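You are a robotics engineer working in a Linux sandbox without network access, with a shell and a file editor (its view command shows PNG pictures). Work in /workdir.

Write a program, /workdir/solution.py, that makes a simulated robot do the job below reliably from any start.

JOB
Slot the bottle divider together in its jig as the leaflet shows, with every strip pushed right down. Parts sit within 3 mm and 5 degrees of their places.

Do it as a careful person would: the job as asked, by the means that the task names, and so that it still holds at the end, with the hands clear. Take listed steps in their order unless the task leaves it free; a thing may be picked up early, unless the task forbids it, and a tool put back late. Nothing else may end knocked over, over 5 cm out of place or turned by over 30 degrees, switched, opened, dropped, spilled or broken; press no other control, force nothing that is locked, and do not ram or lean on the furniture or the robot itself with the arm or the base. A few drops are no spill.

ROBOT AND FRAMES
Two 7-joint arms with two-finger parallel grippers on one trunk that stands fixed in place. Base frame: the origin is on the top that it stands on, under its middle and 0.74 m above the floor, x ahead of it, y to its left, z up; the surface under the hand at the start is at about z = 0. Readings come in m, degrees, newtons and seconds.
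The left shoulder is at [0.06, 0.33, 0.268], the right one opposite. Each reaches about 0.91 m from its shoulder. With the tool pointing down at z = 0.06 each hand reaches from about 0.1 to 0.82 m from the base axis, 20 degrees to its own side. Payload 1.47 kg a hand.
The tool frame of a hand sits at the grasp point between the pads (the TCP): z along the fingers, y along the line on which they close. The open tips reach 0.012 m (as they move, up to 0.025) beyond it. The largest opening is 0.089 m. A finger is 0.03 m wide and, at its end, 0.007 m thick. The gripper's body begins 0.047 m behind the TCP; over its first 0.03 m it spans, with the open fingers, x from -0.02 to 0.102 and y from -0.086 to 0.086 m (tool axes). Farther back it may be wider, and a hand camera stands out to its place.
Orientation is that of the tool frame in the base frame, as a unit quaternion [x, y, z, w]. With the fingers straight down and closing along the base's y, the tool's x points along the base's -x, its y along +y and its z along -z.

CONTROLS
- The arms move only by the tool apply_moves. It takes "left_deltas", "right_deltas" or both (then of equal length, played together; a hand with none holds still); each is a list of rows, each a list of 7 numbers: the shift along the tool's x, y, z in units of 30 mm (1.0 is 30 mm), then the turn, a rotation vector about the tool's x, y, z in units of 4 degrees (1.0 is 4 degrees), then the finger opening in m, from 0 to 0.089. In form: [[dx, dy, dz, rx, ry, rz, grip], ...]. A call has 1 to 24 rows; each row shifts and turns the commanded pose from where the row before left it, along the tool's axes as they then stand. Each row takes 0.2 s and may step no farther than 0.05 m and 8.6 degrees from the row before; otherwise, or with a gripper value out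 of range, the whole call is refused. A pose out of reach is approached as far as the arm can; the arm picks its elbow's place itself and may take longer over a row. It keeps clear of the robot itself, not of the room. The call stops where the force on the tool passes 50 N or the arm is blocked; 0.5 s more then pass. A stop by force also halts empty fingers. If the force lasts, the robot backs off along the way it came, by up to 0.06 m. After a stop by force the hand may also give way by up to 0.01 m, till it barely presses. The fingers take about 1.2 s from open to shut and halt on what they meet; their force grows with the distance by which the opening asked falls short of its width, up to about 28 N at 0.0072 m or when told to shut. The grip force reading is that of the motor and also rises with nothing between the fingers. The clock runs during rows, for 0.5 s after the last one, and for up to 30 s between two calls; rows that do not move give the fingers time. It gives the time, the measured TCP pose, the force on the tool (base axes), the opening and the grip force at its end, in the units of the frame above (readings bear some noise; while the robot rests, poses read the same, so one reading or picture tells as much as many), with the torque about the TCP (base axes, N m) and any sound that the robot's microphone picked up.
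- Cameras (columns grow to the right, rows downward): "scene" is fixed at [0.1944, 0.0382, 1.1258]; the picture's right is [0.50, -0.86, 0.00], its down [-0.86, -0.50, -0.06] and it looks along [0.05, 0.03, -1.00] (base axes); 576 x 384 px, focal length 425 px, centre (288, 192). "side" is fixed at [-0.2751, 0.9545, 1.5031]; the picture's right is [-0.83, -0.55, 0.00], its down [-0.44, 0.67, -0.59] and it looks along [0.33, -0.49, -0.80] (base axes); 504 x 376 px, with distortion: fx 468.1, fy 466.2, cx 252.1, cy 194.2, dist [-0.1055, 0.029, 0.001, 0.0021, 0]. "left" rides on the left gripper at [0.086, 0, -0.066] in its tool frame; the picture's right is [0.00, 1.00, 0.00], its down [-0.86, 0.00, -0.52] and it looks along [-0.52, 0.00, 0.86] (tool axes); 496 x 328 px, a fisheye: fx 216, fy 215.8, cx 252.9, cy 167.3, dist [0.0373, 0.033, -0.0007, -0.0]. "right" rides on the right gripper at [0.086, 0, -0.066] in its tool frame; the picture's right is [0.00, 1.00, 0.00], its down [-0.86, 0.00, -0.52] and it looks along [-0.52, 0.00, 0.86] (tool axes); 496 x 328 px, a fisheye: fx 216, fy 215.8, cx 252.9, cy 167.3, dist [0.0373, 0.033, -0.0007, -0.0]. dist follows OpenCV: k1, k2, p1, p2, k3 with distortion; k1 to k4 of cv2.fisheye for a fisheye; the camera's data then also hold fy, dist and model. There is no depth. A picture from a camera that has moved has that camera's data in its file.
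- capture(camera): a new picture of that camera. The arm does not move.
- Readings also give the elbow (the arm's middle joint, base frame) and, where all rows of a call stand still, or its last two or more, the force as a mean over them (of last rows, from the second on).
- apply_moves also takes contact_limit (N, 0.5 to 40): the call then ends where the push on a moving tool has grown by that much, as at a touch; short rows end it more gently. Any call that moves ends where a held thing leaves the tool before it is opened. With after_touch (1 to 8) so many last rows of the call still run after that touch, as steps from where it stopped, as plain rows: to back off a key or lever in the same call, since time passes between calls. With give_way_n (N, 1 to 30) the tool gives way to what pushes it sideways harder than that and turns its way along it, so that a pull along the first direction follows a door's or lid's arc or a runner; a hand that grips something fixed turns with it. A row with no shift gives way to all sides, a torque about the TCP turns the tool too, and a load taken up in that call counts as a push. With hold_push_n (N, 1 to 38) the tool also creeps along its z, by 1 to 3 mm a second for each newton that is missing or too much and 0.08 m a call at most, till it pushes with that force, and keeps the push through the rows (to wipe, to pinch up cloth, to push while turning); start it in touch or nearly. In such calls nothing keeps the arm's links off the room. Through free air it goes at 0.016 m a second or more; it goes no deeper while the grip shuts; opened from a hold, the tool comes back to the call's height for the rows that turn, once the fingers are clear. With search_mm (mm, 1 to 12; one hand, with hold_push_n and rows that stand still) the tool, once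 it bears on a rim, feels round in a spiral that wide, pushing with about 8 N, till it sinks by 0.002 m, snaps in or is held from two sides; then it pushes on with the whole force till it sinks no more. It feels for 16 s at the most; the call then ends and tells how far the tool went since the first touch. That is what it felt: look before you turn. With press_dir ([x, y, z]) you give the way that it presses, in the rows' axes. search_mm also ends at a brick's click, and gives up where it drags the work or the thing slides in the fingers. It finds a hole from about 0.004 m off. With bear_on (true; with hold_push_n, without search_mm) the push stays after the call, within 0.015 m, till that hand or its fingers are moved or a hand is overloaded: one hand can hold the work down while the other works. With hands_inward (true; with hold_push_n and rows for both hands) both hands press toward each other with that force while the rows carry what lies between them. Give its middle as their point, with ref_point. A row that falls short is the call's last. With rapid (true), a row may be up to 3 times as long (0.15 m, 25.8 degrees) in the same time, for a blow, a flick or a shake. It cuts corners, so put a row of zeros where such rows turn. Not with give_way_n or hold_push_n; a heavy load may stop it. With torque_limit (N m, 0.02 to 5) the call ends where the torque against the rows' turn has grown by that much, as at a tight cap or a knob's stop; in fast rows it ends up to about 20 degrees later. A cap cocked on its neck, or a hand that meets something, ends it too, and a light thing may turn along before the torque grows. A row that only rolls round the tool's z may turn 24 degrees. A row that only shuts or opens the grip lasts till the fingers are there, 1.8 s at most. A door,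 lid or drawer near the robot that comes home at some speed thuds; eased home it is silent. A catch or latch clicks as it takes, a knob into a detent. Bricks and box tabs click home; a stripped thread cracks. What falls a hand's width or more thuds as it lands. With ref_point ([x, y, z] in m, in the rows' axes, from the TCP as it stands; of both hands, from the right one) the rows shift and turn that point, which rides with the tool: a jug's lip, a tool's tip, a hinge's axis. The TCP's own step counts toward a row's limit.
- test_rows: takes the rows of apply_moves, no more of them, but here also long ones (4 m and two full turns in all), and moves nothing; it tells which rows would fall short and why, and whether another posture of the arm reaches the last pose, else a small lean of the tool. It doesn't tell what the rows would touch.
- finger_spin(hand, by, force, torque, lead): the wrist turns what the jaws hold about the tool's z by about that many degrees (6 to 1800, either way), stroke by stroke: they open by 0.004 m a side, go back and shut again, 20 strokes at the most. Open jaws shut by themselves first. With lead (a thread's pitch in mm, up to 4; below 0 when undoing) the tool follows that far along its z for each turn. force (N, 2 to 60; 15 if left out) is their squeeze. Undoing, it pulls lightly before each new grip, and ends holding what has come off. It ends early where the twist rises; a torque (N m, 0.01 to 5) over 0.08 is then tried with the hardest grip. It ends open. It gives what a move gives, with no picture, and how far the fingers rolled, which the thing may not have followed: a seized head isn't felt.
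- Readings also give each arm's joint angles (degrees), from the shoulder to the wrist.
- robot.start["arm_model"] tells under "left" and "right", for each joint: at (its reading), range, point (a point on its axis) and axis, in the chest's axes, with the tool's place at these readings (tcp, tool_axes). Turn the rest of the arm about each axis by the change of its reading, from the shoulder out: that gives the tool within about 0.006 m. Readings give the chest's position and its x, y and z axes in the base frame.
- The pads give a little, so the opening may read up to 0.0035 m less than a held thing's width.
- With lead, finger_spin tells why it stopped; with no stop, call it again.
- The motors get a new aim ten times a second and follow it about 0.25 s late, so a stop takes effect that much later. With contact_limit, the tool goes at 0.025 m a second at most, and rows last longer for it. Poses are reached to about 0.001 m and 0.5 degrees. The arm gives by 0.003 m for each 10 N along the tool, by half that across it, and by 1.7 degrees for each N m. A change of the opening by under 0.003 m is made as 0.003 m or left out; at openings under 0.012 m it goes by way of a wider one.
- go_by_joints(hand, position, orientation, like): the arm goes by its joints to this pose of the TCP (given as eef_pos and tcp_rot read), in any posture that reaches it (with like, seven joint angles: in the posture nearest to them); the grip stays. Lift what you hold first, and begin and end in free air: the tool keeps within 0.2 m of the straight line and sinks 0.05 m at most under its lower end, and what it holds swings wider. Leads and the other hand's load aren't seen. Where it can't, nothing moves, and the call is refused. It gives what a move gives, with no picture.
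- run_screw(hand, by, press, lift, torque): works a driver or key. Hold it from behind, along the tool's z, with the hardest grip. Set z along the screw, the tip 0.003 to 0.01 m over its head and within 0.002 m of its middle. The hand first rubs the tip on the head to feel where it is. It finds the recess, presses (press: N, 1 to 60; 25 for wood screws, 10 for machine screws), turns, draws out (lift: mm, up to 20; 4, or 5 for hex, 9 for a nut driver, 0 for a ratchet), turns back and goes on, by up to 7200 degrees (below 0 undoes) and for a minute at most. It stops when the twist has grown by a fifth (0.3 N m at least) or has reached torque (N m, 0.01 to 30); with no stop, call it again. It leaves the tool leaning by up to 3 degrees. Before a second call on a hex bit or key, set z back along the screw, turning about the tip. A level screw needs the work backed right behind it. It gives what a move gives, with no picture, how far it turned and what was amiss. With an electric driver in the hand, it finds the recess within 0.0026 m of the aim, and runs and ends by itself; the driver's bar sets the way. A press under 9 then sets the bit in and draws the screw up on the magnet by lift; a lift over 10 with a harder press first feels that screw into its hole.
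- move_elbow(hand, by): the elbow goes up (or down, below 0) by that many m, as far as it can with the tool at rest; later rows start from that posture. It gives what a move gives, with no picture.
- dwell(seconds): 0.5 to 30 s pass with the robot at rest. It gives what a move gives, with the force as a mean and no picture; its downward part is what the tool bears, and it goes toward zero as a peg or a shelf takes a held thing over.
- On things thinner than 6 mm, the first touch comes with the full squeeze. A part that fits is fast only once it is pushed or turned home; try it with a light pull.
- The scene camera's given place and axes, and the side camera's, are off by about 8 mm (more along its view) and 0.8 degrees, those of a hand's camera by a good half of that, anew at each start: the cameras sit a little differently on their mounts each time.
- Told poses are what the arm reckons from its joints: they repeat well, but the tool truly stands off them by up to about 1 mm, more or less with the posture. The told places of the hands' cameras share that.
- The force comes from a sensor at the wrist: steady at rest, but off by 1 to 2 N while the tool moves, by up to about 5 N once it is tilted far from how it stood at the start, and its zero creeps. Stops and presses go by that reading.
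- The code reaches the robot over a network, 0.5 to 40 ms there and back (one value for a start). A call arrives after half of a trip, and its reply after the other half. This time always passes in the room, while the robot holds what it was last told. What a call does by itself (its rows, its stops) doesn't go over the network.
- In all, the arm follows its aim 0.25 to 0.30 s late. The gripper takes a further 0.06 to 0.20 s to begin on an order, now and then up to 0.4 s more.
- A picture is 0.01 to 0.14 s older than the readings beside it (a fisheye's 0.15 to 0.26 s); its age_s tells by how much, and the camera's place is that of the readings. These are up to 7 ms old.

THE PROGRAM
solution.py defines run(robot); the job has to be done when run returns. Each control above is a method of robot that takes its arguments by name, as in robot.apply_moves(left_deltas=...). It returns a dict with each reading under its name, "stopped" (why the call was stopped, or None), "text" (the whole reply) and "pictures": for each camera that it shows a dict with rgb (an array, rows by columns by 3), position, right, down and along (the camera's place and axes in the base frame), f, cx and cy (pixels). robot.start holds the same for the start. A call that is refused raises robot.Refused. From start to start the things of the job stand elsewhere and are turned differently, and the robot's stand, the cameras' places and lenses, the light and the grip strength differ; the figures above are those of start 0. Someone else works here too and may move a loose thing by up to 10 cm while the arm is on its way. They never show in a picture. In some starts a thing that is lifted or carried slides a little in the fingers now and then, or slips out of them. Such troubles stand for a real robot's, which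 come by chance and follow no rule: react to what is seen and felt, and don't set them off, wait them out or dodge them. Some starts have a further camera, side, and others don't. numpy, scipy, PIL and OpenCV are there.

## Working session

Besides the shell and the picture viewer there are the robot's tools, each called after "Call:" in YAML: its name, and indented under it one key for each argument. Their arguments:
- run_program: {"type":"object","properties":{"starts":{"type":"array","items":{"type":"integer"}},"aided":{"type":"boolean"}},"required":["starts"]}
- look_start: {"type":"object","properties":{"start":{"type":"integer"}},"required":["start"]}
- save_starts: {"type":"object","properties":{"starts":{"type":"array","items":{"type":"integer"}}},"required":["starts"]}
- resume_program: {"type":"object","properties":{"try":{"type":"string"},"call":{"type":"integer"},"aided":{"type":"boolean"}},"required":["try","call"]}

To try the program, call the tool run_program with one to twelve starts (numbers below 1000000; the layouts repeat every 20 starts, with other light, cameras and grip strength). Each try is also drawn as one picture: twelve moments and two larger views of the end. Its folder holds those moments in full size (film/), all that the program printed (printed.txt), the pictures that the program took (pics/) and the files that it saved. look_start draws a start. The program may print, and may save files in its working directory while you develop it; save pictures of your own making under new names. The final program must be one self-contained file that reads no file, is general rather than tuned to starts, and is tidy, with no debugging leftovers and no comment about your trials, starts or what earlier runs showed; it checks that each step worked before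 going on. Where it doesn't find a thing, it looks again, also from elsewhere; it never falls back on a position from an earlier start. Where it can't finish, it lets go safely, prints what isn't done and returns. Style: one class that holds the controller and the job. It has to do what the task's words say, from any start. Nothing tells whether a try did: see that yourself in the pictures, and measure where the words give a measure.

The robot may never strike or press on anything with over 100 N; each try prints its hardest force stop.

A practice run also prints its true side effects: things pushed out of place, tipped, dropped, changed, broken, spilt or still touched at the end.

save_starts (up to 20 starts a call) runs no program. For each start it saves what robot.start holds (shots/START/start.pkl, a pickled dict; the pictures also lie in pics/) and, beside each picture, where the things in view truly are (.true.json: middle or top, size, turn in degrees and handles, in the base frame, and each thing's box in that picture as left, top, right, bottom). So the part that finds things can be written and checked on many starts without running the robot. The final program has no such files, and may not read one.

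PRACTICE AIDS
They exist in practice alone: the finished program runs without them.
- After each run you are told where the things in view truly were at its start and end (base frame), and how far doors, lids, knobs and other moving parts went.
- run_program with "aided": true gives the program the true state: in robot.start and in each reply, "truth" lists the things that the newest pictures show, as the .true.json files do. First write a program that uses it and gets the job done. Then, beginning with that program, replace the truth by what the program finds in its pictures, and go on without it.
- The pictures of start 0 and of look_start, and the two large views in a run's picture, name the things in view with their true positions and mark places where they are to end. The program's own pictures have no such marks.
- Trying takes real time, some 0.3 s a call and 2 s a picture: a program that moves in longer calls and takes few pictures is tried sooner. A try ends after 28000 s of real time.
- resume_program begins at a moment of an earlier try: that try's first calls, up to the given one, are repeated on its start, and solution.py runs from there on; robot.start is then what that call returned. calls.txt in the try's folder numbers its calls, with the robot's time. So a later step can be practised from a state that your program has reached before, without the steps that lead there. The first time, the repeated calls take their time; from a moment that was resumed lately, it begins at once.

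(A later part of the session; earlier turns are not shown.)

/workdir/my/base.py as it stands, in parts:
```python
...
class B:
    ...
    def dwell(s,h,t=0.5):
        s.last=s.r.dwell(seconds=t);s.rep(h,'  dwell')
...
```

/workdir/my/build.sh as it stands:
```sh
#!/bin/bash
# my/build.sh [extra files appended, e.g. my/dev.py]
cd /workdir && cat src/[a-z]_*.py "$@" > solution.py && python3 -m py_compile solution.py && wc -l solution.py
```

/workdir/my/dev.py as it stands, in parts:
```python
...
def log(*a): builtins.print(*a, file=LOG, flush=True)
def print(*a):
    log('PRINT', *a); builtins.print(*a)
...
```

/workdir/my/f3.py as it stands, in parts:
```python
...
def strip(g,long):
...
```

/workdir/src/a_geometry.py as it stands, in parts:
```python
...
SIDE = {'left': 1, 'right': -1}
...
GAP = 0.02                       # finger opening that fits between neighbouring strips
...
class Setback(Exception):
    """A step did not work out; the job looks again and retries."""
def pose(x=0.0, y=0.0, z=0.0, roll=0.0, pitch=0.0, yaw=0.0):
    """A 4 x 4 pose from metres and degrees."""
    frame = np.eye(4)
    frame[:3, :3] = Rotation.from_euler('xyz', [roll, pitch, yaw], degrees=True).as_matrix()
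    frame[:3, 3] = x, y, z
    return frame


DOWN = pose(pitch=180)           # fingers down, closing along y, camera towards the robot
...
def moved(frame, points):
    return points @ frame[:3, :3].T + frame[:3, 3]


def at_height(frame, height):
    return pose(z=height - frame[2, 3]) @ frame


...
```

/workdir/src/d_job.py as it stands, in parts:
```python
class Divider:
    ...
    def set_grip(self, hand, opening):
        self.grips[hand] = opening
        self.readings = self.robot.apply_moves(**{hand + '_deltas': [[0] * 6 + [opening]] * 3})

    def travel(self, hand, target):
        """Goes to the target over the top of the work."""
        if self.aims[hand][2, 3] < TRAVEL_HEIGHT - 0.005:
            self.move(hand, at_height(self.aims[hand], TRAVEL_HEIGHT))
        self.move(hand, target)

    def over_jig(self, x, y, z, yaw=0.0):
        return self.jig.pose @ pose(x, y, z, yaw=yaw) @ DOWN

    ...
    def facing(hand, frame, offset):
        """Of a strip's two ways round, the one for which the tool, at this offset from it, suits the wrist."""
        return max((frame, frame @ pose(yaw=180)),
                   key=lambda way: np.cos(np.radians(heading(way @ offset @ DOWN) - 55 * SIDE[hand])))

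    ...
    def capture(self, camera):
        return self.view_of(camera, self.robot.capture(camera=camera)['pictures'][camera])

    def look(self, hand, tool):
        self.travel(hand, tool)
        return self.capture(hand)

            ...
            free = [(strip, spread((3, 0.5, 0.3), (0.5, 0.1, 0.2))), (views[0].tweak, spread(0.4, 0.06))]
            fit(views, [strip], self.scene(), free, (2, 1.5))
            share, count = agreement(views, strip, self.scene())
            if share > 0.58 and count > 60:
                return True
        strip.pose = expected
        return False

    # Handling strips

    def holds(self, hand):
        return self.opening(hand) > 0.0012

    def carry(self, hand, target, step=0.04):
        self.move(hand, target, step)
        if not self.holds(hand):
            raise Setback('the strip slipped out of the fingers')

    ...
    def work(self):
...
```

```bash
cd /workdir; cat > my/sum.py <<'EOF'
import sys,re
for d in sys.argv[1:]:
    L=open(d+'/log.txt').read().split('\n');print(d)
    ag=[]
    for l in L:
        if 'agreement' in l: ag.append(l.split()[1])
        elif l.startswith('  SIGHT'): print(re.sub(r' +',' ',l)[:150],' '.join(ag));ag=[]
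        elif l.startswith(('CAL','RACKS','PRINT')): print(re.sub(r' +',' ',l)[:200],' '.join(ag));ag=[]
        elif l.startswith('    move') and ('stopped' in l or 'heard' in l): print('     ',re.sub(r' +',' ',l[l.index('err'):])[:120])
EOF
python3 my/sum.py runs/010_start1
```

```text
runs/010_start1
CAL jig [329.85 -30.08 -0. -0. 0. -0.05] [array([-0.7 , 1.29, 1.93, -0.24, 0.18, 0.2 ]), array([-4.28, -3. , -4.65, -0.25, 0.09, 0.07])] 19.595749855041504 0.88
RACKS {'long': (array([ 44.92, 315.13, 0. , 0. , -0. , -0.03]), 'left'), 'short': (array([ 5.23, -345.15, 0. , 0. , -0. , -0.02]), 'right')} 7.890618324279785 0.82 0.85 0.47 0.51 0.48 0.48 0.85 0.89
 SIGHT long racked True [374.93 210.58 47.11 -0.18 -0. -0.02] truth (array([375., 211., 47.]), 0.0, 0) 0.66 0.77 0.88 0.74 0.63 0.87
      err [-0.15 0.19 3.91 0. -0.05 0.11] F [-0.1, -0.1, 0.9] T [0.09, 0.0, 0.04] op 0.003 t 75.0 6 stopped in row 14 (left ha
      err [ 0.23 0.07 10.04 -0.07 -0.09 -0. ] F [0.2, -0.3, 1.2] T [0.05, 0.03, 0.0] op 0.0 t 82.9 6 stopped in row 9 (left ha
 SIGHT long placed True [419.76 -29.82 47.09 -0.26 0. 90.01] truth (array([420., -30., 47.]), 90.0, 0) 0.71 0.79 0.90 0.80 0.70 0.90
 SIGHT long racked True [375.13 247.78 47.17 -0.13 -0.01 -0. ] truth (array([375., 248., 47.]), 0.0, 0) 0.64 0.71 0.82 0.69 0.57 0.82
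      err [-0.45 1.15 18.77 0.24 0.61 -0.22] F [-0.3, 1.2, 0.7] T [-0.02, -0.06, 0.02] op 0.003 t 110.8 6 stopped in row 11 (l
      err [ 0.03 -0.98 9.84 -0.07 -0.09 -0. ] F [0.1, -0.4, 1.1] T [0.0, 0.01, 0.0] op 0.0 t 118.9 6 stopped in row 11 (left h
 SIGHT long placed True [374.87 -29.9 47.11 0.03 0. 90.03] truth (array([375., -30., 47.]), 90.0, 0) 0.72 0.81 0.90 0.79 0.67 0.90
 SIGHT long racked True [374.93 284.57 47.07 -0.01 -0. -0.03] truth (array([375., 285., 47.]), 0.0, 0) 0.60 0.73 0.86 0.72 0.61 0.85
      err [ 0.25 0.21 4.17 0. -0. 0.11] F [-0.4, 0.2, 1.2] T [-0.01, -0.01, 0.05] op 0.003 t 147.6 6 stopped in row 14 (left h
      err [ 0.03 -0.22 9.84 -0.16 -0.03 -0. ] F [-0.4, -0.2, 1.0] T [0.04, -0.07, -0.01] op 0.0 t 155.5 6 stopped in row 10 (l
 SIGHT long placed True [329.87 -29.66 47.12 0.07 0.01 90.03] truth (array([330., -30., 47.]), 90.0, 0) 0.69 0.78 0.90 0.78 0.66 0.90
 SIGHT long racked True [375.21 321.56 47.09 -0.03 -0.02 -0.02] truth (array([375., 322., 47.]), 0.0, 0) 0.58 0.71 0.85 0.73 0.60 0.84
      err [ 0.25 -0.16 3.89 0.24 -0.1 -0.05] F [-0.3, 0.6, 0.7] T [0.02, -0.01, 0.04] op 0.003 t 184.3 6 stopped in row 14 (le
      err [-0.37 -0.26 10.04 -0.04 -0.25 0.25] F [-0.1, 0.3, 0.8] T [0.0, -0.01, 0.0] op 0.0 t 192.3 6 stopped in row 10 (left
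 SIGHT long placed True [284.92 -30.17 47.09 0.09 -0.01 90.04] truth (array([285., -30., 47.]), 90.0, 0) 0.72 0.82 0.90 0.78 0.66 0.92
 SIGHT long racked True [375.05 358.56 47.03 0.09 -0. -0.05] truth (array([375., 359., 47.]), 0.0, 0) 0.64 0.72 0.83 0.69 0.58 0.81
      err [-0.15 -0.26 4.13 0. -0.12 -0.05] F [-0.1, 0.2, 0.6] T [-0.03, -0.01, 0.0] op 0.003 t 220.9 6 stopped in row 14 (lef
      err [-0.47 0.2 9.94 -0.16 -0.03 -0.16] F [0.0, 0.2, 1.0] T [0.01, -0.01, 0.0] op 0.0 t 228.8 6 stopped in row 9 (left ha
 SIGHT long placed True [239.9 -30.29 47.13 -0.06 -0.01 90.05] truth (array([240., -30., 47.]), 90.0, 0) 0.77 0.85 0.93 0.83 0.74 0.94
 SIGHT short racked True [ 334.45 -266.72 47.07 0.04 0.02 0.08] truth (array([ 335., -267., 47.]), 0.0, 0) 0.57 0.70 0.89 0.73 0.63 0.93
      err [ 0.34 0. 4.26 -0.23 0.14 0.17] F [-0.5, -0.7, 0.9] T [0.05, -0.1, 0.04] op 0.003 t 260.1 6 stopped in row 22 (right
      err [ 0.08 0.88 9.74 -0.02 -0.11 -0.13] F [-0.1, -0.3, 0.9] T [0.05, 0.02, 0.0] op 0.0 t 268.3 6 stopped in row 11 (righ
 SIGHT short placed True [ 330.37 -164.5 47.01 -0.02 0.01 -0.08] truth (array([ 331., -164., 47.]), 0.0, 0) 0.52 0.67 0.90 0.68 0.57 0.91
 SIGHT short racked True [ 334.47 -302.56 47.01 -0.01 0. 0. ] truth (array([ 335., -303., 47.]), 0.0, 0) 0.56 0.72 0.92 0.73 0.60 0.96
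      err [ 0.3 0.3 3.91 -0.46 -0.11 0.06] F [-0.4, -0.3, 1.0] T [0.02, 0.01, 0.02] op 0.003 t 294.6 6 stopped in row 22 (righ
      err [-0.16 -0.02 9.74 0.17 0.32 -0.24] F [-0.2, -0.2, 1.2] T [0.03, -0.01, 0.0] op 0.0 t 302.4 6 stopped in row 9 (right
 SIGHT short placed True [ 331.14 -119.5 46.97 -0.15 0.02 -0.09] truth (array([ 330., -119., 47.]), 0.0, 0) 0.47 0.62 0.81 0.58 0.45 0.85
 SIGHT short racked True [ 334.65 -338.57 47.02 -0.01 0.02 0.02] truth (array([ 335., -339., 47.]), 0.0, 0) 0.57 0.68 0.89 0.68 0.53 0.95
      err [ 0.35 0. 4.01 0. 0.02 -0.17] F [0.2, -0.3, 1.5] T [0.0, -0.01, 0.01] op 0.003 t 329.5 6 stopped in row 22 (right ha
      err [-0.31 0.68 9.54 0.23 -0.04 0.09] F [-0.6, -0.1, 1.4] T [0.04, -0.02, 0.0] op 0.0 t 337.5 6 stopped in row 10 (right
 SIGHT short placed True [330.77 -74.72 47. -0.14 0.03 0. ] truth (array([331., -75., 47.]), 0.0, 0) 0.47 0.57 0.79 0.57 0.45 0.80
 SIGHT short racked True [ 334.76 -374.47 47.04 0.17 -0. -0. ] truth (array([ 335., -375., 47.]), 0.0, 0) 0.56 0.68 0.90 0.73 0.58 0.94
      err [-0.59 0.5 3.84 0. 0.23 -0.05] F [-0.5, -0.6, 1.8] T [0.02, -0.18, -0.02] op 0.003 t 365.3 6 stopped in row 22 (righ
      err [-0.15 0.48 9.54 0.13 0.09 -0.02] F [0.1, -0.4, 0.8] T [0.03, -0.02, -0.01] op 0.0 t 373.5 6 stopped in row 11 (righ
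 SIGHT short placed True [330.24 -29.56 46.99 -0.05 0.02 -0.03] truth (array([330., -29., 47.]), 90.0, 0) 0.47 0.53 0.74 0.48 0.40 0.89
 SIGHT short racked True [ 334.85 -410.48 47.03 0.05 0. 0.03] truth (array([ 335., -411., 47.]), 0.0, 0) 0.47 0.59 0.80 0.62 0.46 0.88
      err [-0.44 -0.1 3.63 0.11 -0.11 0.06] F [-0.3, 0.1, 0.3] T [-0.01, -0.06, 0.0] op 0.003 t 402.3 6 stopped in row 22 (rig
      err [ 0.81 -0.02 9.74 -0.07 0.25 -0.13] F [0.0, -0.2, 0.6] T [0.04, -0.04, -0.01] op 0.0 t 410.5 6 stopped in row 11 (ri
 SIGHT short placed True [330.32 15.25 47.04 -0.07 0.01 -0.12] truth (array([330., 16., 47.]), 0.0, 0) 0.47 0.63 0.86 0.63 0.49 0.85
 SIGHT short racked True [ 334.7 -446.35 47.05 0.07 0.01 0.01] truth (array([ 335., -447., 47.]), 0.0, 0) 0.50 0.64 0.82 0.66 0.55 0.93
      err [ 0.77 0.4 3.75 -0.11 -0.11 -0.05] F [-0.5, -0.9, 1.2] T [0.05, 0.14, 0.05] op 0.003 t 440.1 6 stopped in row 22 (ri
      err [-0.13 -0.22 9.74 0.07 -0.25 -0.02] F [-0.1, -0.1, 0.5] T [0.03, -0.07, -0.01] op 0.0 t 448.0 6 stopped in row 10 (r
 SIGHT short placed True [331.1 60.6 47. 0.02 0.01 -0.07] truth (array([331., 61., 47.]), 0.0, 0) 0.46 0.62 0.85 0.61 0.45 0.88
 SIGHT short racked True [ 334.79 -482.41 47.03 -0.1 0.01 0.01] truth (array([ 335., -483., 47.]), 0.0, 0) 0.47 0.62 0.79 0.62 0.50 0.91
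      err [ 0.22 0. 3.72 -0. -0.11 0.18] F [-0.1, 0.1, 0.4] T [0.02, -0.04, 0.01] op 0.003 t 478.4 6 stopped in row 22 (right 
      err [-0.08 0.08 9.64 0.11 -0.02 -0.02] F [0.1, -0.4, 1.1] T [0.07, 0.02, 0.0] op 0.0 t 486.4 6 stopped in row 10 (right 
 SIGHT short placed True [330.33 105.35 46.95 -0.2 0.02 -0.02] truth (array([331., 106., 47.]), 0.0, 0) 0.48 0.62 0.86 0.62 0.52 0.89
```

```bash
cd /workdir
python3 - <<'EOF'
p='/workdir/src/d_job.py'
s=open(p).read()
s=s.replace('''    # Handling strips
''','''    def look_round(self, hand, middle, height):
        """Views of the bench around a spot, from several sides."""
        x, y, _ = moved(inv(self.jig.pose), middle)
        views = []
        for ahead, aside, yaw in ((0.0, 0.13, 0), (-0.06, 0.04, 0), (0.05, -0.04, 0), (0.0, -0.13, 0),
                                  (-0.1, -0.03, 90), (0.0, 0.05, 90), (0.1, -0.03, 90)):
            tool = self.over_jig(np.clip(x + ahead, -0.09, 0.14), y + aside * SIDE[hand], height, yaw * SIDE[hand])
            views.append(self.look(hand, tool))
        return views

    # Handling strips
''')
open(p,'w').write(s)
EOF
cat > my/drop1.py <<'EOF'


class Dropper(Dev):
    """fast path up to one self-made drop, then the search pictures"""
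    def sight(self, hand, strip): 
        self.travel(hand, at_height(self.facing(hand, strip.pose, DOWN) @ DOWN, 0.16)); return True
    def confirm(self, hand, strip, place): strip.state = 'seated'
    def take_from_rack(self, hand, strip):
        self.cur = strip; self.hand = hand; self.n = 0
        return super().take_from_rack(hand, strip)
    def carry(self, hand, target, step=0.04):
        self.n += 1
        if self.cur is self.strips[self.victim] and self.n == 2:
            rows = self.rows(hand, target, step)
            k = int(self.rng.uniform(0, 1) ** 1.2 * len(rows))
            rows = (rows + [[0] * 7] * 3)[:k + 3]
            for r in rows[k:]: r[6] = 0.02
            self.grips[hand] = 0.02
            self.readings = self.robot.apply_moves(**{hand + '_deltas': np.array(rows).tolist()})
            self.aims[hand] = self.tool(hand)
            log('FAKE DROP', k, len(rows))
            raise Setback('fake drop')
        super().carry(hand, target, step)

def run(robot):
    d = Dropper(robot)
    d.rng = np.random.default_rng(int(robot.start['pictures']['left']['rgb'].sum()))
    d.victim = d.rng.integers(12)
    try:
        d.work()
    except Setback as e:
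        log('SETBACK', e)
        d.cur.state = 'lost'
        d.shots.clear()
        d.set_grip(d.hand, GAP)
        spot = d.tool(d.hand)[:3, 3]
        d.look_round(d.hand, spot, 0.22)
        d.capture('scene')
        r = robot.dwell(seconds=0.5)
        known = [s.pose[:3, 3] for s in d.strips if s.state != 'lost']
        T = [t for t in r['truth'] if 'strip' in t['name'] and min(norm(np.array(t['centre']) - k) + (abs(t['tilt']) > 2) for k in known) > 0.008]
        log('LOST', T)
        pickle.dump(dict(shots=d.shots, truth=T, spot=spot, kind=d.cur.kind.name, hand=d.hand), open('drop.pkl', 'wb'))
EOF
my/build.sh my/dev.py my/drop1.py
```

```text
915 solution.py
```

Call:
run_program:
  starts: [20,21,22,23,24,25,26,27,28,29,30,31]
  aided: true

```text
start 20: the program ran to its end; ended at 202 s after 111 calls; force stops 0; side effects: none; picture: runs/011_start20/film.png
truly, at the start (base frame, m): long divider strip middle [0.325, 0.459, 0.047], turned 0.0 degrees; long divider strip middle [0.325, 0.422, 0.047], turned 0.0 degrees; long divider strip middle [0.325, 0.385, 0.047], turned 0.0 degrees; long divider strip middle [0.325, 0.348, 0.047], turned 0.0 degrees; long divider strip middle [0.325, 0.311, 0.047], turned 0.0 degrees; short divider strip middle [0.285, -0.167, 0.047], turned 0.0 degrees; short divider strip middle [0.285, -0.203, 0.047], turned 0.0 degrees; short divider strip middle [0.285, -0.239, 0.047], turned 0.0 degrees; short divider strip middle [0.285, -0.275, 0.047], turned 0.0 degrees; short divider strip middle [0.285, -0.311, 0.047], turned 0.0 degrees; short divider strip middle [0.285, -0.347, 0.047], turned 0.0 degrees; short divider strip middle [0.285, -0.383, 0.047], turned 0.0 degrees; leaflet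 middle [0.571, 0.028, 0.133], turned -93.0 degrees
truly, at the end (base frame, m): long divider strip middle [0.19, 0.071, 0.047], turned 90.0 degrees; long divider strip middle [0.235, 0.07, 0.047], turned 90.0 degrees; long divider strip middle [0.28, 0.07, 0.047], turned 90.0 degrees; long divider strip middle [0.325, 0.07, 0.047], turned 90.0 degrees; long divider strip middle [0.37, 0.07, 0.047], turned 90.0 degrees; short divider strip middle [0.29, -0.143, 0.03], turned 0.0 degrees; short divider strip middle [0.285, -0.203, 0.047], turned 0.0 degrees; short divider strip middle [0.285, -0.239, 0.047], turned 0.0 degrees; short divider strip middle [0.285, -0.275, 0.047], turned 0.0 degrees; short divider strip middle [0.285, -0.311, 0.047], turned 0.0 degrees; short divider strip middle [0.285, -0.347, 0.047], turned 0.0 degrees; short divider strip middle [0.285, -0.383, 0.047], turned 0.0 degrees; leaflet middle [0.571, 0.028, 0.133], turned -93.0 degrees

start 21: the program ran to its end; ended at 77 s after 50 calls; force stops 0; side effects: none; picture: runs/011_start21/film.png
truly, at the start (base frame, m): long divider strip middle [0.375, 0.359, 0.047], turned 0.0 degrees; long divider strip middle [0.375, 0.322, 0.047], turned 0.0 degrees; long divider strip middle [0.375, 0.285, 0.047], turned 0.0 degrees; long divider strip middle [0.375, 0.248, 0.047], turned 0.0 degrees; long divider strip middle [0.375, 0.211, 0.047], turned 0.0 degrees; short divider strip middle [0.335, -0.267, 0.047], turned 0.0 degrees; short divider strip middle [0.335, -0.303, 0.047], turned 0.0 degrees; short divider strip middle [0.335, -0.339, 0.047], turned 0.0 degrees; short divider strip middle [0.335, -0.375, 0.047], turned 0.0 degrees; short divider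 strip middle [0.335, -0.411, 0.047], turned 0.0 degrees; short divider strip middle [0.335, -0.447, 0.047], turned 0.0 degrees; short divider strip middle [0.335, -0.483, 0.047], turned 0.0 degrees; leaflet middle [0.599, -0.106, 0.133], turned -88.0 degrees
truly, at the end (base frame, m): long divider strip middle [0.375, 0.359, 0.047], turned 0.0 degrees; long divider strip middle [0.375, 0.322, 0.047], turned 0.0 degrees; long divider strip middle [0.375, 0.285, 0.047], turned 0.0 degrees; long divider strip middle [0.375, 0.248, 0.047], turned 0.0 degrees; long divider strip middle [0.379, 0.194, 0.066], turned 10.0 degrees; short divider strip middle [0.335, -0.267, 0.047], turned 0.0 degrees; short divider strip middle [0.335, -0.303, 0.047], turned 0.0 degrees; short divider strip middle [0.335, -0.339, 0.047], turned 0.0 degrees; short divider strip middle [0.335, -0.375, 0.047], turned 0.0 degrees; short divider strip middle [0.335, -0.411, 0.047], turned 0.0 degrees; short divider strip middle [0.335, -0.447, 0.047], turned 0.0 degrees; short divider strip middle [0.335, -0.483, 0.047], turned 0.0 degrees; leaflet middle [0.599, -0.106, 0.133], turned -88.0 degrees

start 22: the program ran to its end; ended at 293 s after 158 calls; force stops 0; side effects: none; picture: runs/011_start22/film.png
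truly, at the start (base frame, m): long divider strip middle [0.375, 0.309, 0.047], turned 0.0 degrees; long divider strip middle [0.375, 0.272, 0.047], turned 0.0 degrees; long divider strip middle [0.375, 0.235, 0.047], turned 0.0 degrees; long divider strip middle [0.375, 0.198, 0.047], turned 0.0 degrees; long divider strip middle [0.375, 0.161, 0.047], turned 0.0 degrees; short divider strip middle [0.335, -0.317, 0.047], turned 0.0 degrees; short divider strip middle [0.335, -0.353, 0.047], turned 0.0 degrees; short divider strip middle [0.335, -0.389, 0.047], turned 0.0 degrees; short divider strip middle [0.335, -0.425, 0.047], turned 0.0 degrees; short divider strip middle [0.335, -0.461, 0.047], turned 0.0 degrees; short divider strip middle [0.335, -0.497, 0.047], turned 0.0 degrees; short divider strip middle [0.335, -0.533, 0.047], turned 0.0 degrees; leaflet middle [0.614, -0.188, 0.133], turned -93.0 degrees
truly, at the end (base frame, m): long divider strip middle [0.24, -0.079, 0.047], turned 90.0 degrees; long divider strip middle [0.285, -0.079, 0.047], turned 90.0 degrees; long divider strip middle [0.33, -0.079, 0.047], turned 90.0 degrees; long divider strip middle [0.375, -0.079, 0.047], turned 90.0 degrees; long divider strip middle [0.42, -0.079, 0.047], turned 90.0 degrees; short divider strip middle [0.331, -0.214, 0.047], turned 0.0 degrees; short divider strip middle [0.33, -0.169, 0.047], turned 0.0 degrees; short divider strip middle [0.331, -0.124, 0.047], turned 0.0 degrees; short divider strip middle [0.331, -0.079, 0.047], turned 0.0 degrees; short divider strip middle [0.336, -0.461, 0.047], turned 0.0 degrees; short divider strip middle [0.335, -0.497, 0.047], turned 0.0 degrees; short divider strip middle [0.335, -0.533, 0.047],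 turned 0.0 degrees; leaflet middle [0.614, -0.188, 0.133], turned -93.0 degrees

start 23: the program ran to its end; ended at 198 s after 111 calls; force stops 0; side effects: none; picture: runs/011_start23/film.png
truly, at the start (base frame, m): long divider strip middle [0.325, 0.359, 0.047], turned 0.0 degrees; long divider strip middle [0.325, 0.322, 0.047], turned 0.0 degrees; long divider strip middle [0.325, 0.285, 0.047], turned 0.0 degrees; long divider strip middle [0.325, 0.248, 0.047], turned 0.0 degrees; long divider strip middle [0.325, 0.211, 0.047], turned 0.0 degrees; short divider strip middle [0.285, -0.267, 0.047], turned 0.0 degrees; short divider strip middle [0.285, -0.303, 0.047], turned 0.0 degrees; short divider strip middle [0.285, -0.339, 0.047], turned 0.0 degrees; short divider strip middle [0.285, -0.375, 0.047], turned 0.0 degrees; short divider strip middle [0.285, -0.411, 0.047], turned 0.0 degrees; short divider strip middle [0.285, -0.447, 0.047], turned 0.0 degrees; short divider strip middle [0.285, -0.483, 0.047], turned 0.0 degrees; leaflet middle [0.586, -0.046, 0.133], turned -95.0 degrees
truly, at the end (base frame, m): long divider strip middle [0.19, -0.03, 0.047], turned 90.0 degrees; long divider strip middle [0.235, -0.03, 0.047], turned 90.0 degrees; long divider strip middle [0.28, -0.029, 0.047], turned 90.0 degrees; long divider strip middle [0.325, -0.03, 0.047], turned 90.0 degrees; long divider strip middle [0.37, -0.03, 0.047], turned 90.0 degrees; short divider strip middle [0.303, -0.243, 0.03], turned 0.0 degrees; short divider strip middle [0.285, -0.303, 0.047], turned 0.0 degrees; short divider strip middle [0.285, -0.339, 0.047], turned 0.0 degrees; short divider strip middle [0.285, -0.375, 0.047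], turned 0.0 degrees; short divider strip middle [0.285, -0.411, 0.047], turned 0.0 degrees; short divider strip middle [0.285, -0.447, 0.047], turned 0.0 degrees; short divider strip middle [0.285, -0.483, 0.047], turned 0.0 degrees; leaflet middle [0.586, -0.046, 0.133], turned -95.0 degrees

start 24: the program ran to its end; ended at 237 s after 134 calls; force stops 0; side effects: none; picture: runs/011_start24/film.png
truly, at the start (base frame, m): long divider strip middle [0.375, 0.359, 0.047], turned 0.0 degrees; long divider strip middle [0.375, 0.322, 0.047], turned 0.0 degrees; long divider strip middle [0.375, 0.285, 0.047], turned 0.0 degrees; long divider strip middle [0.375, 0.248, 0.047], turned 0.0 degrees; long divider strip middle [0.375, 0.211, 0.047], turned 0.0 degrees; short divider strip middle [0.335, -0.267, 0.047], turned 0.0 degrees; short divider strip middle [0.335, -0.303, 0.047], turned 0.0 degrees; short divider strip middle [0.335, -0.339, 0.047], turned 0.0 degrees; short divider strip middle [0.335, -0.375, 0.047], turned 0.0 degrees; short divider strip middle [0.335, -0.411, 0.047], turned 0.0 degrees; short divider strip middle [0.335, -0.447, 0.047], turned 0.0 degrees; short divider strip middle [0.335, -0.483, 0.047], turned 0.0 degrees; leaflet middle [0.626, -0.039, 0.133], turned -100.0 degrees
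truly, at the end (base frame, m): long divider strip middle [0.24, -0.03, 0.047], turned 90.0 degrees; long divider strip middle [0.285, -0.03, 0.047], turned 90.0 degrees; long divider strip middle [0.33, -0.03, 0.047], turned 90.0 degrees; long divider strip middle [0.375, -0.03, 0.047], turned 90.0 degrees; long divider strip middle [0.42, -0.03, 0.047], turned 90.0 degrees; short divider strip middle [0.33, -0.165, 0.047], turned 0.0 degrees; short divider strip middle [0.33, -0.12, 0.047], turned 0.0 degrees; short divider strip middle [0.336, -0.339, 0.047], turned 0.0 degrees; short divider strip middle [0.335, -0.375, 0.047], turned 0.0 degrees; short divider strip middle [0.335, -0.411, 0.047], turned 0.0 degrees; short divider strip middle [0.335, -0.447, 0.047], turned 0.0 degrees; short divider strip middle [0.335, -0.483, 0.047], turned 0.0 degrees; leaflet middle [0.626, -0.039, 0.133], turned -100.0 degrees

start 25: the program ran to its end; ended at 325 s after 171 calls; force stops 0; side effects: none; picture: runs/011_start25/film.png
truly, at the start (base frame, m): long divider strip middle [0.375, 0.359, 0.047], turned 0.0 degrees; long divider strip middle [0.375, 0.322, 0.047], turned 0.0 degrees; long divider strip middle [0.381, 0.285, 0.047], turned 0.0 degrees; long divider strip middle [0.375, 0.248, 0.047], turned 0.0 degrees; long divider strip middle [0.375, 0.211, 0.047], turned 0.0 degrees; short divider strip middle [0.335, -0.267, 0.047], turned 0.0 degrees; short divider strip middle [0.335, -0.303, 0.047], turned 0.0 degrees; short divider strip middle [0.335, -0.339, 0.047], turned 0.0 degrees; short divider strip middle [0.335, -0.375, 0.047], turned 0.0 degrees; short divider strip middle [0.335, -0.411, 0.047], turned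 0.0 degrees; short divider strip middle [0.335, -0.447, 0.047], turned 0.0 degrees; short divider strip middle [0.335, -0.483, 0.047], turned 0.0 degrees; leaflet middle [0.592, -0.167, 0.133], turned -89.0 degrees
truly, at the end (base frame, m): long divider strip middle [0.24, -0.03, 0.047], turned 90.0 degrees; long divider strip middle [0.285, -0.03, 0.047], turned 90.0 degrees; long divider strip middle [0.33, -0.03, 0.047], turned 90.0 degrees; long divider strip middle [0.375, -0.03, 0.047], turned 90.0 degrees; long divider strip middle [0.42, -0.03, 0.047], turned 90.0 degrees; short divider strip middle [0.33, -0.165, 0.047], turned 0.0 degrees; short divider strip middle [0.33, -0.12, 0.047], turned 0.0 degrees; short divider strip middle [0.33, -0.075, 0.047], turned 0.0 degrees; short divider strip middle [0.33, -0.03, 0.047], turned 0.0 degrees; short divider strip middle [0.33, 0.015, 0.047], turned 0.0 degrees; short divider strip middle [0.33, -0.11, 0.082], turned 0.0 degrees; short divider strip middle [0.335, -0.483, 0.047], turned 0.0 degrees; leaflet middle [0.592, -0.167, 0.133], turned -89.0 degrees

start 26: the program ran to its end; ended at 157 s after 91 calls; force stops 0; side effects: none; picture: runs/011_start26/film.png
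truly, at the start (base frame, m): long divider strip middle [0.325, 0.409, 0.047], turned 0.0 degrees; long divider strip middle [0.325, 0.372, 0.047], turned 0.0 degrees; long divider strip middle [0.325, 0.335, 0.047], turned 0.0 degrees; long divider strip middle [0.325, 0.298, 0.047], turned 0.0 degrees; long divider strip middle [0.325, 0.261, 0.047], turned 0.0 degrees; short divider strip middle [0.285, -0.217, 0.047], turned 0.0 degrees; short divider strip middle [0.285, -0.253, 0.047], turned 0.0 degrees; short divider strip middle [0.285, -0.289, 0.047], turned 0.0 degrees; short divider strip middle [0.285, -0.325, 0.047], turned 0.0 degrees; short divider strip middle [0.285, -0.361, 0.047], turned 0.0 degrees; short divider strip middle [0.285, -0.397, 0.047], turned 0.0 degrees; short divider strip middle [0.285, -0.433, 0.047], turned 0.0 degrees; leaflet middle [0.589, -0.103, 0.133], turned -88.0 degrees
truly, at the end (base frame, m): long divider strip middle [0.325, 0.409, 0.047], turned 0.0 degrees; long divider strip middle [0.235, 0.02, 0.047], turned 90.0 degrees; long divider strip middle [0.28, 0.02, 0.047], turned 90.0 degrees; long divider strip middle [0.325, 0.02, 0.047], turned 90.0 degrees; long divider strip middle [0.37, 0.02, 0.047], turned 90.0 degrees; short divider strip middle [0.285, -0.217, 0.047], turned 0.0 degrees; short divider strip middle [0.285, -0.253, 0.047], turned 0.0 degrees; short divider strip middle [0.285, -0.289, 0.047], turned 0.0 degrees; short divider strip middle [0.285, -0.325, 0.047], turned 0.0 degrees; short divider strip middle [0.285, -0.361, 0.047], turned 0.0 degrees; short divider strip middle [0.285, -0.397, 0.047], turned 0.0 degrees; short divider strip middle [0.285, -0.433, 0.047], turned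 0.0 degrees; leaflet middle [0.589, -0.103, 0.133], turned -88.0 degrees

start 27: the program ran to its end; ended at 158 s after 91 calls; force stops 0; side effects: none; picture: runs/011_start27/film.png
truly, at the start (base frame, m): long divider strip middle [0.325, 0.309, 0.047], turned 0.0 degrees; long divider strip middle [0.325, 0.272, 0.047], turned 0.0 degrees; long divider strip middle [0.325, 0.235, 0.047], turned 0.0 degrees; long divider strip middle [0.325, 0.198, 0.047], turned 0.0 degrees; long divider strip middle [0.325, 0.161, 0.047], turned 0.0 degrees; short divider strip middle [0.285, -0.317, 0.047], turned 0.0 degrees; short divider strip middle [0.285, -0.353, 0.047], turned 0.0 degrees; short divider strip middle [0.285, -0.389, 0.047], turned 0.0 degrees; short divider strip middle [0.285, -0.425, 0.047], turned 0.0 degrees; short divider strip middle [0.285, -0.461, 0.047], turned 0.0 degrees; short divider strip middle [0.285, -0.497, 0.047], turned 0.0 degrees; short divider strip middle [0.285, -0.533, 0.047], turned 0.0 degrees; leaflet middle [0.542, -0.122, 0.133], turned -90.0 degrees
truly, at the end (base frame, m): long divider strip middle [0.325, 0.309, 0.047], turned 0.0 degrees; long divider strip middle [0.235, -0.08, 0.047], turned 90.0 degrees; long divider strip middle [0.28, -0.079, 0.047], turned 90.0 degrees; long divider strip middle [0.325, -0.08, 0.047], turned 90.0 degrees; long divider strip middle [0.37, -0.08, 0.047], turned 90.0 degrees; short divider strip middle [0.285, -0.317, 0.047], turned 0.0 degrees; short divider strip middle [0.285, -0.353, 0.047], turned 0.0 degrees; short divider strip middle [0.285, -0.389, 0.047], turned 0.0 degrees; short divider strip middle [0.285, -0.425, 0.047], turned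 0.0 degrees; short divider strip middle [0.285, -0.461, 0.047], turned 0.0 degrees; short divider strip middle [0.285, -0.497, 0.047], turned 0.0 degrees; short divider strip middle [0.285, -0.533, 0.047], turned 0.0 degrees; leaflet middle [0.542, -0.122, 0.133], turned -90.0 degrees

start 28: the program ran to its end; ended at 318 s after 170 calls; force stops 0; side effects: none; picture: runs/011_start28/film.png
truly, at the start (base frame, m): long divider strip middle [0.375, 0.359, 0.047], turned 0.0 degrees; long divider strip middle [0.375, 0.322, 0.047], turned 0.0 degrees; long divider strip middle [0.375, 0.285, 0.047], turned 0.0 degrees; long divider strip middle [0.375, 0.248, 0.047], turned 0.0 degrees; long divider strip middle [0.375, 0.211, 0.047], turned 0.0 degrees; short divider strip middle [0.335, -0.267, 0.047], turned 0.0 degrees; short divider strip middle [0.335, -0.303, 0.047], turned 0.0 degrees; short divider strip middle [0.335, -0.339, 0.047], turned 0.0 degrees; short divider strip middle [0.335, -0.375, 0.047], turned 0.0 degrees; short divider strip middle [0.335, -0.411, 0.047], turned 0.0 degrees; short divider strip middle [0.335, -0.447, 0.047], turned 0.0 degrees; short divider strip middle [0.335, -0.483, 0.047], turned 0.0 degrees; leaflet middle [0.636, -0.165, 0.133], turned -92.0 degrees
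truly, at the end (base frame, m): long divider strip middle [0.24, -0.029, 0.047], turned 90.0 degrees; long divider strip middle [0.285, -0.03, 0.047], turned 90.0 degrees; long divider strip middle [0.33, -0.03, 0.047], turned 90.0 degrees; long divider strip middle [0.375, -0.03, 0.047], turned 90.0 degrees; long divider strip middle [0.42, -0.03, 0.047], turned 90.0 degrees; short divider strip middle [0.33, -0.165, 0.047], turned 0.0 degrees; short divider strip middle [0.33, -0.12, 0.047], turned 0.0 degrees; short divider strip middle [0.33, -0.075, 0.047], turned 0.0 degrees; short divider strip middle [0.33, -0.03, 0.047], turned 0.0 degrees; short divider strip middle [0.33, 0.015, 0.047], turned 0.0 degrees; short divider strip middle [0.336, -0.447, 0.047], turned 0.0 degrees; short divider strip middle [0.335, -0.483, 0.047], turned 0.0 degrees; leaflet middle [0.636, -0.165, 0.133], turned -92.0 degrees

start 29: the program ran to its end; ended at 194 s after 110 calls; force stops 0; side effects: none; picture: runs/011_start29/film.png
truly, at the start (base frame, m): long divider strip middle [0.375, 0.359, 0.047], turned 0.0 degrees; long divider strip middle [0.375, 0.322, 0.047], turned 0.0 degrees; long divider strip middle [0.375, 0.285, 0.047], turned 0.0 degrees; long divider strip middle [0.375, 0.248, 0.047], turned 0.0 degrees; long divider strip middle [0.375, 0.211, 0.047], turned 0.0 degrees; short divider strip middle [0.335, -0.267, 0.047], turned 0.0 degrees; short divider strip middle [0.335, -0.303, 0.047], turned 0.0 degrees; short divider strip middle [0.335, -0.339, 0.047], turned 0.0 degrees; short divider strip middle [0.335, -0.375, 0.047], turned 0.0 degrees; short divider strip middle [0.335, -0.411, 0.047], turned 0.0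 degrees; short divider strip middle [0.335, -0.447, 0.047], turned 0.0 degrees; short divider strip middle [0.335, -0.483, 0.047], turned 0.0 degrees; leaflet middle [0.61, -0.122, 0.133], turned -84.0 degrees
truly, at the end (base frame, m): long divider strip middle [0.24, -0.03, 0.047], turned 90.0 degrees; long divider strip middle [0.285, -0.029, 0.047], turned 90.0 degrees; long divider strip middle [0.33, -0.03, 0.047], turned 90.0 degrees; long divider strip middle [0.375, -0.029, 0.047], turned 90.0 degrees; long divider strip middle [0.42, -0.029, 0.047], turned 90.0 degrees; short divider strip middle [0.336, -0.267, 0.047], turned 0.0 degrees; short divider strip middle [0.335, -0.303, 0.047], turned 0.0 degrees; short divider strip middle [0.335, -0.339, 0.047], turned 0.0 degrees; short divider strip middle [0.335, -0.375, 0.047], turned 0.0 degrees; short divider strip middle [0.335, -0.411, 0.047], turned 0.0 degrees; short divider strip middle [0.335, -0.447, 0.047], turned 0.0 degrees; short divider strip middle [0.335, -0.483, 0.047], turned 0.0 degrees; leaflet middle [0.61, -0.122, 0.133], turned -84.0 degrees

start 30: the program ran to its end; ended at 194 s after 111 calls; force stops 0; side effects: none; picture: runs/011_start30/film.png
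truly, at the start (base frame, m): long divider strip middle [0.375, 0.359, 0.047], turned 0.0 degrees; long divider strip middle [0.375, 0.322, 0.047], turned 0.0 degrees; long divider strip middle [0.375, 0.285, 0.047], turned 0.0 degrees; long divider strip middle [0.375, 0.248, 0.047], turned 0.0 degrees; long divider strip middle [0.375, 0.211, 0.047], turned 0.0 degrees; short divider strip middle [0.335, -0.267, 0.047], turned 0.0 degrees; short divider strip middle [0.335, -0.303, 0.047], turned 0.0 degrees; short divider strip middle [0.335, -0.339, 0.047], turned 0.0 degrees; short divider strip middle [0.335, -0.375, 0.047], turned 0.0 degrees; short divider strip middle [0.335, -0.411, 0.047], turned 0.0 degrees; short divider strip middle [0.335, -0.447, 0.047], turned 0.0 degrees; short divider strip middle [0.335, -0.483, 0.047], turned 0.0 degrees; leaflet middle [0.633, -0.047, 0.133], turned -82.0 degrees
truly, at the end (base frame, m): long divider strip middle [0.24, -0.03, 0.047], turned 90.0 degrees; long divider strip middle [0.285, -0.03, 0.047], turned 90.0 degrees; long divider strip middle [0.33, -0.03, 0.047], turned 90.0 degrees; long divider strip middle [0.375, -0.03, 0.047], turned 90.0 degrees; long divider strip middle [0.42, -0.03, 0.047], turned 90.0 degrees; short divider strip middle [0.327, -0.222, 0.035], turned 0.0 degrees; short divider strip middle [0.335, -0.303, 0.047], turned 0.0 degrees; short divider strip middle [0.335, -0.339, 0.047], turned 0.0 degrees; short divider strip middle [0.335, -0.375, 0.047], turned 0.0 degrees; short divider strip middle [0.335, -0.411, 0.047], turned 0.0 degrees; short divider strip middle [0.335, -0.447, 0.047], turned 0.0 degrees; short divider strip middle [0.335, -0.483, 0.047], turned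 0.0 degrees; leaflet middle [0.633, -0.047, 0.133], turned -82.0 degrees

start 31: the program ran to its end; ended at 325 s after 171 calls; force stops 0; side effects: none; picture: runs/011_start31/film.png
truly, at the start (base frame, m): long divider strip middle [0.38, 0.309, 0.047], turned 0.0 degrees; long divider strip middle [0.375, 0.272, 0.047], turned 0.0 degrees; long divider strip middle [0.375, 0.235, 0.047], turned 0.0 degrees; long divider strip middle [0.375, 0.198, 0.047], turned 0.0 degrees; long divider strip middle [0.375, 0.161, 0.047], turned 0.0 degrees; short divider strip middle [0.335, -0.317, 0.047], turned 0.0 degrees; short divider strip middle [0.335, -0.353, 0.047], turned 0.0 degrees; short divider strip middle [0.335, -0.389, 0.047], turned 0.0 degrees; short divider strip middle [0.335, -0.425, 0.047], turned 0.0 degrees; short divider strip middle [0.335, -0.461, 0.047], turned 0.0 degrees; short divider strip middle [0.335, -0.497, 0.047], turned 0.0 degrees; short divider strip middle [0.335, -0.533, 0.047], turned 0.0 degrees; leaflet middle [0.604, -0.21, 0.133], turned -91.0 degrees
truly, at the end (base frame, m): long divider strip middle [0.24, -0.08, 0.047], turned 90.0 degrees; long divider strip middle [0.285, -0.08, 0.047], turned 90.0 degrees; long divider strip middle [0.33, -0.08, 0.047], turned 90.0 degrees; long divider strip middle [0.375, -0.08, 0.047], turned 90.0 degrees; long divider strip middle [0.42, -0.08, 0.047], turned 90.0 degrees; short divider strip middle [0.331, -0.214, 0.047], turned 0.0 degrees; short divider strip middle [0.331, -0.17, 0.047], turned 0.0 degrees; short divider strip middle [0.331, -0.125, 0.047], turned 0.0 degrees; short divider strip middle [0.331, -0.08, 0.047], turned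 0.0 degrees; short divider strip middle [0.33, -0.035, 0.047], turned 0.0 degrees; short divider strip middle [0.33, -0.037, 0.075], turned 0.0 degrees; short divider strip middle [0.335, -0.533, 0.047], turned 0.0 degrees; leaflet middle [0.604, -0.21, 0.133], turned -91.0 degrees
```

```bash
cd /workdir; for s in $(seq 20 31); do echo "== $s"; grep -E "FAKE|SETBACK|LOST|stopped.*left the" runs/011_start$s/log.txt | sed -e "s/'size[^]]*\], //; s/'name': //; s/'box[^]]*\]//" | cut -c1-220; done
```

```text
== 20
FAKE DROP 0 3
SETBACK fake drop
LOST [{'short divider strip', 'centre': [0.29, -0.143, 0.03], 'yaw': 0.0, 'tilt': 34, 'foot_top_z': [0.0, 0.06]}]
== 21
FAKE DROP 1 4
SETBACK fake drop
LOST [{'long divider strip', 'centre': [0.379, 0.194, 0.066], 'yaw': 10.0, 'tilt': 72, 'foot_top_z': [0.043, 0.089]}]
== 22
    move r [ 356.83 -461.08  165.     -0.      0.     -0.12] err [ 0.27  0.58  1.1   0.23 -0.   -0.12] F [0.0, 0.4, -0.3] T [-0.05, -0.01, -0.01] op 0.0 t 276.2  stopped in row 5 (right hand): the held thing left the too
SETBACK the right arm stopped: stopped in row 5 (right hand): the held thing left the tool; the commanded pose is now the measured one
LOST [{'short divider strip', 'centre': [0.336, -0.461, 0.047], 'yaw': 0.0, 'tilt': 0, 'foot_top_z': [0.012, 0.082]}]
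== 23
FAKE DROP 0 3
SETBACK fake drop
LOST [{'short divider strip', 'centre': [0.303, -0.243, 0.03], 'yaw': 0.0, 'tilt': 34, 'foot_top_z': [0.0, 0.06]}]
== 24
    move r [ 358.47 -339.62  165.     -0.      0.      0.02] err [ 0.13  0.42  0.7   0.   -0.11  0.02] F [-0.7, 0.0, 0.2] T [0.0, -0.12, 0.0] op 0.0 t 220.8  stopped in row 5 (right hand): the held thing left the tool;
SETBACK the right arm stopped: stopped in row 5 (right hand): the held thing left the tool; the commanded pose is now the measured one
LOST [{'short divider strip', 'centre': [0.336, -0.339, 0.047], 'yaw': 0.0, 'tilt': 0, 'foot_top_z': [0.012, 0.082]}]
== 25
FAKE DROP 8 11
SETBACK fake drop
LOST [{'short divider strip', 'centre': [0.33, -0.11, 0.082], 'yaw': 0.0, 'tilt': 0, 'foot_top_z': [0.047, 0.117]}]
== 26
SETBACK the strip did not go in
LOST [{'long divider strip', 'centre': [0.235, 0.02, 0.047], 'yaw': 90.0, 'tilt': 0, 'foot_top_z': [0.012, 0.082]}]
== 27
SETBACK the strip did not go in
LOST [{'long divider strip', 'centre': [0.235, -0.08, 0.047], 'yaw': 90.0, 'tilt': 0, 'foot_top_z': [0.012, 0.082]}]
== 28
    move r [ 356.9  -447.05  165.      0.      0.     -0.03] err [-0.1   0.35 -0.1  -0.11 -0.23 -0.03] F [-0.5, 0.1, -0.4] T [0.0, -0.09, 0.02] op 0.0 t 301.8  stopped in row 5 (right hand): the held thing left the tool;
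SETBACK the right arm stopped: stopped in row 5 (right hand): the held thing left the tool; the commanded pose is now the measured one
LOST [{'short divider strip', 'centre': [0.336, -0.447, 0.047], 'yaw': 0.0, 'tilt': 0, 'foot_top_z': [0.012, 0.082]}]
== 29
    move r [ 357.27 -267.23  165.     -0.      0.     -0.06] err [-0.37  0.13  0.3  -0.11  0.    0.16] F [0.4, -0.2, -0.2] T [0.04, 0.06, 0.0] op 0.0 t 177.8  stopped in row 5 (right hand): the held thing left the tool;
SETBACK the right arm stopped: stopped in row 5 (right hand): the held thing left the tool; the commanded pose is now the measured one
LOST [{'short divider strip', 'centre': [0.336, -0.267, 0.047], 'yaw': 0.0, 'tilt': 0, 'foot_top_z': [0.012, 0.082]}]
== 30
FAKE DROP 0 3
SETBACK fake drop
LOST [{'short divider strip', 'centre': [0.327, -0.222, 0.035], 'yaw': 0.0, 'tilt': 12, 'foot_top_z': [0.0, 0.069]}]
== 31
FAKE DROP 11 14
SETBACK fake drop
LOST [{'short divider strip', 'centre': [0.33, -0.037, 0.075], 'yaw': 0.0, 'tilt': 1, 'foot_top_z': [0.04, 0.11]}]
```

```bash
cd /workdir && for s in 26 27; do grep -E "^CAL" runs/011_start$s/log.txt; grep -B6 SETBACK runs/011_start$s/log.txt | cut -c1-190; done; for s in 20 21 22 23 24 25 28 29 30 31; do grep -E "^CAL" runs/011_start$s/log.txt | cut -c1-70; grep -E " 6 stopped" runs/011_start$s/log.txt | sed -e 's/.*err \[//; s/\].*//' | awk '{printf "(%s %s %s) ",$1,$2,$3}'; echo; done
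```

```text
CAL jig [280.94  20.07  -0.    -0.     0.    -0.02] [array([ 2.46, -5.79, -8.11, -0.21,  0.16, -0.08]), array([ 0.19,  1.83, -4.74, -0.38, -0.2 , -0.09])] 37.32292699813843
    move l [325.98 372.24 165.    -0.     0.    -0.02] err [ 0.42 -0.14  0.3   0.23 -0.   -0.13] F [0.0, -0.1, -0.1] T [0.01, -0.01, 0.0] op 0.0028 t 129.7  
    move l [235.94  19.6  164.9    0.     0.    89.98] err [-0.24 -0.2  -0.8   0.08 -0.24 -0.1 ] F [0.0, 0.2, -0.1] T [-0.03, -0.01, 0.0] op 0.0028 t 133.0  
    move l [235.94  19.6  131.9    0.     0.    89.98] err [ 0.16 -0.   -0.4   0.08 -0.24 -0.1 ] F [-0.1, 0.0, 0.1] T [-0.01, -0.02, 0.0] op 0.0028 t 134.2  
    move l [235.94  19.6  125.9    0.     0.    89.98] err [ 0.06 -0.1   0.    0.16  0.32 -0.18] F [-0.1, -0.1, -0.3] T [0.0, -0.02, 0.0] op 0.0028 t 135.3  
    move l [235.94  19.6  119.9    0.     0.    89.98] err [-0.14  0.2  -0.2  -0.4  -0.08  0.39] F [0.2, -0.1, -0.3] T [0.0, 0.02, 0.01] op 0.0028 t 136.4  
    move l [235.94  19.6   65.9    0.     0.    89.98] err [-0.64 -0.6  28.5   0.   -0.16 -0.02] F [-0.7, 0.4, 0.2] T [-0.06, 0.04, -0.06] op 0.0031 t 138.7 6 stopped in row 9 (left hand): t
SETBACK the strip did not go in
CAL jig [279.51 -79.35  -0.    -0.     0.    -0.  ] [array([ 3.17, -1.26,  1.41,  0.11, -0.08, -0.02]), array([ 1.43, -0.07,  1.34, -0.15, -0.19, -0.15])] 38.40920424461365
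    move l [324.26 272.85 165.    -0.     0.     0.01] err [-0.06  0.25 -0.3  -0.    0.11  0.36] F [0.3, 0.0, 0.0] T [0.0, 0.05, 0.0] op 0.0028 t 130.0  
    move l [234.51 -78.41 164.6    0.     0.11  90.  ] err [ 0.79  0.01  0.2  -0.16  0.21  0.08] F [0.2, -0.1, 0.1] T [0.02, 0.04, 0.0] op 0.0028 t 133.3  
    move l [234.51 -78.41 131.6    0.     0.11  90.  ] err [-0.21  0.01 -0.7   0.24 -0.2   0.16] F [0.3, 0.2, 0.3] T [-0.02, 0.05, 0.0] op 0.0028 t 134.5  
    move l [234.51 -78.41 125.6    0.     0.11  90.  ] err [ 0.99 -0.09  0.4  -0.32 -0.11 -0.33] F [0.3, -0.1, 0.1] T [0.02, 0.05, 0.0] op 0.0028 t 135.7  
    move l [234.51 -78.41 119.6    0.     0.11  90.  ] err [-0.01 -0.69  0.5   0.16  0.37  0.16] F [0.4, -0.1, 0.0] T [0.02, 0.07, 0.0] op 0.0028 t 136.8  
    move l [234.51 -78.41  65.6    0.     0.11  90.  ] err [-0.01 -0.39 28.8   0.41 -0.03 -0.  ] F [1.1, -0.1, 0.1] T [0.03, 0.09, 0.06] op 0.0031 t 139.2 6 stopped in row 9 (left hand): the
SETBACK the strip did not go in
CAL jig [279.73  70.53  -0.    -0.     0.    -0.1 ] [array([-1.25, -1.
(0.47 -0.67 4.3) (0.17 -0.17 4.6) (0.67 -1.07 4.2) (0.57 -0.86 4.) (0.17 -0.06 3.9) 
CAL jig [330.02 -30.07  -0.    -0.     0.     0.01] [array([ 1.71,  2.

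CAL jig [329.6  -79.71   0.    -0.     0.    -0.07] [array([ 1.64, -1.
(0.6 -0.66 3.9) (-0.1 -1.78 18.8) (-0.1 -0.29 3.9) (0.2 -0.41 3.8) (0. -2.02 22.6) (0.99 0.34 3.9) (0.37 0.44 3.7) (0.94 0.44 4.1) (0.51 0.64 3.9) 
CAL jig [279.65 -29.76  -0.     0.    -0.     0.12] [array([ 1.38,  1.
(0.25 -1.83 17.6) (-0.05 -2.37 17.) (0.25 -0.8 3.7) (0.45 -2.84 17.1) (-0.46 -1.48 18.) 
CAL jig [330.41 -30.39  -0.    -0.     0.     0.06] [array([-1.14,  2.
(-0.21 0.81 24.1) (0.59 0.83 18.1) (0.09 0.15 4.) (0.79 0.27 25.5) (0.19 0.79 21.5) (-0.41 0.27 3.8) (1.35 1.16 4.) 
CAL jig [329.8  -30.29   0.     0.     0.     0.06] [array([ 1.1 , -4.
(-0. -0.29 4.) (0.5 -0.49 4.) (-0. -1.29 21.8) (0.4 -0.39 4.2) (0.4 0.1 4.) (1.45 0.37 4.1) (0.62 0.27 4.1) (0.98 0.07 4.3) (0.55 0.47 4.2) (0.62 0.27 4.2) 
CAL jig [329.23 -29.93   0.    -0.     0.    -0.  ] [array([ 1.12, -0.
(0.77 -0.63 19.7) (1.37 -0.93 3.7) (1.57 -0.84 12.7) (1.07 -2.24 17.) (0.87 -1.54 18.21) (0.18 0.73 4.) (0.26 0.83 3.9) (0.03 0.33 4.) (0.91 0.53 4.) (0.39 0.43 4.4) 
CAL jig [329.6  -29.73   0.    -0.     0.    -0.02] [array([-0.68, -3.
(0.4 -0.67 4.1) (0.6 -0.47 8.) (0.6 -0.67 7.) (0.5 -0.57 8.6) (0.6 -2.27 17.2) 
CAL jig [329.4  -29.34   0.    -0.     0.    -0.11] [array([-1.64,  2.
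(-0. -0.52 4.1) (0.4 -0.04 3.9) (0.3 -0.37 3.8) (0.3 -0.49 4.) (0.1 -1.12 19.1) 
CAL jig [329.17 -79.73   0.    -0.     0.    -0.04] [array([-2.67, -6.
(0.83 -0.6 4.) (0.43 -1.07 4.1) (0.13 -0.65 4.1) (0.13 -1.52 16.5) (-0.17 -2. 20.8) (1.1 0.54 4.) (1.21 -0.16 4.) (1.02 0.04 4.) (0.73 0.54 4.1) (0.54 -0.26 4.1) 
```

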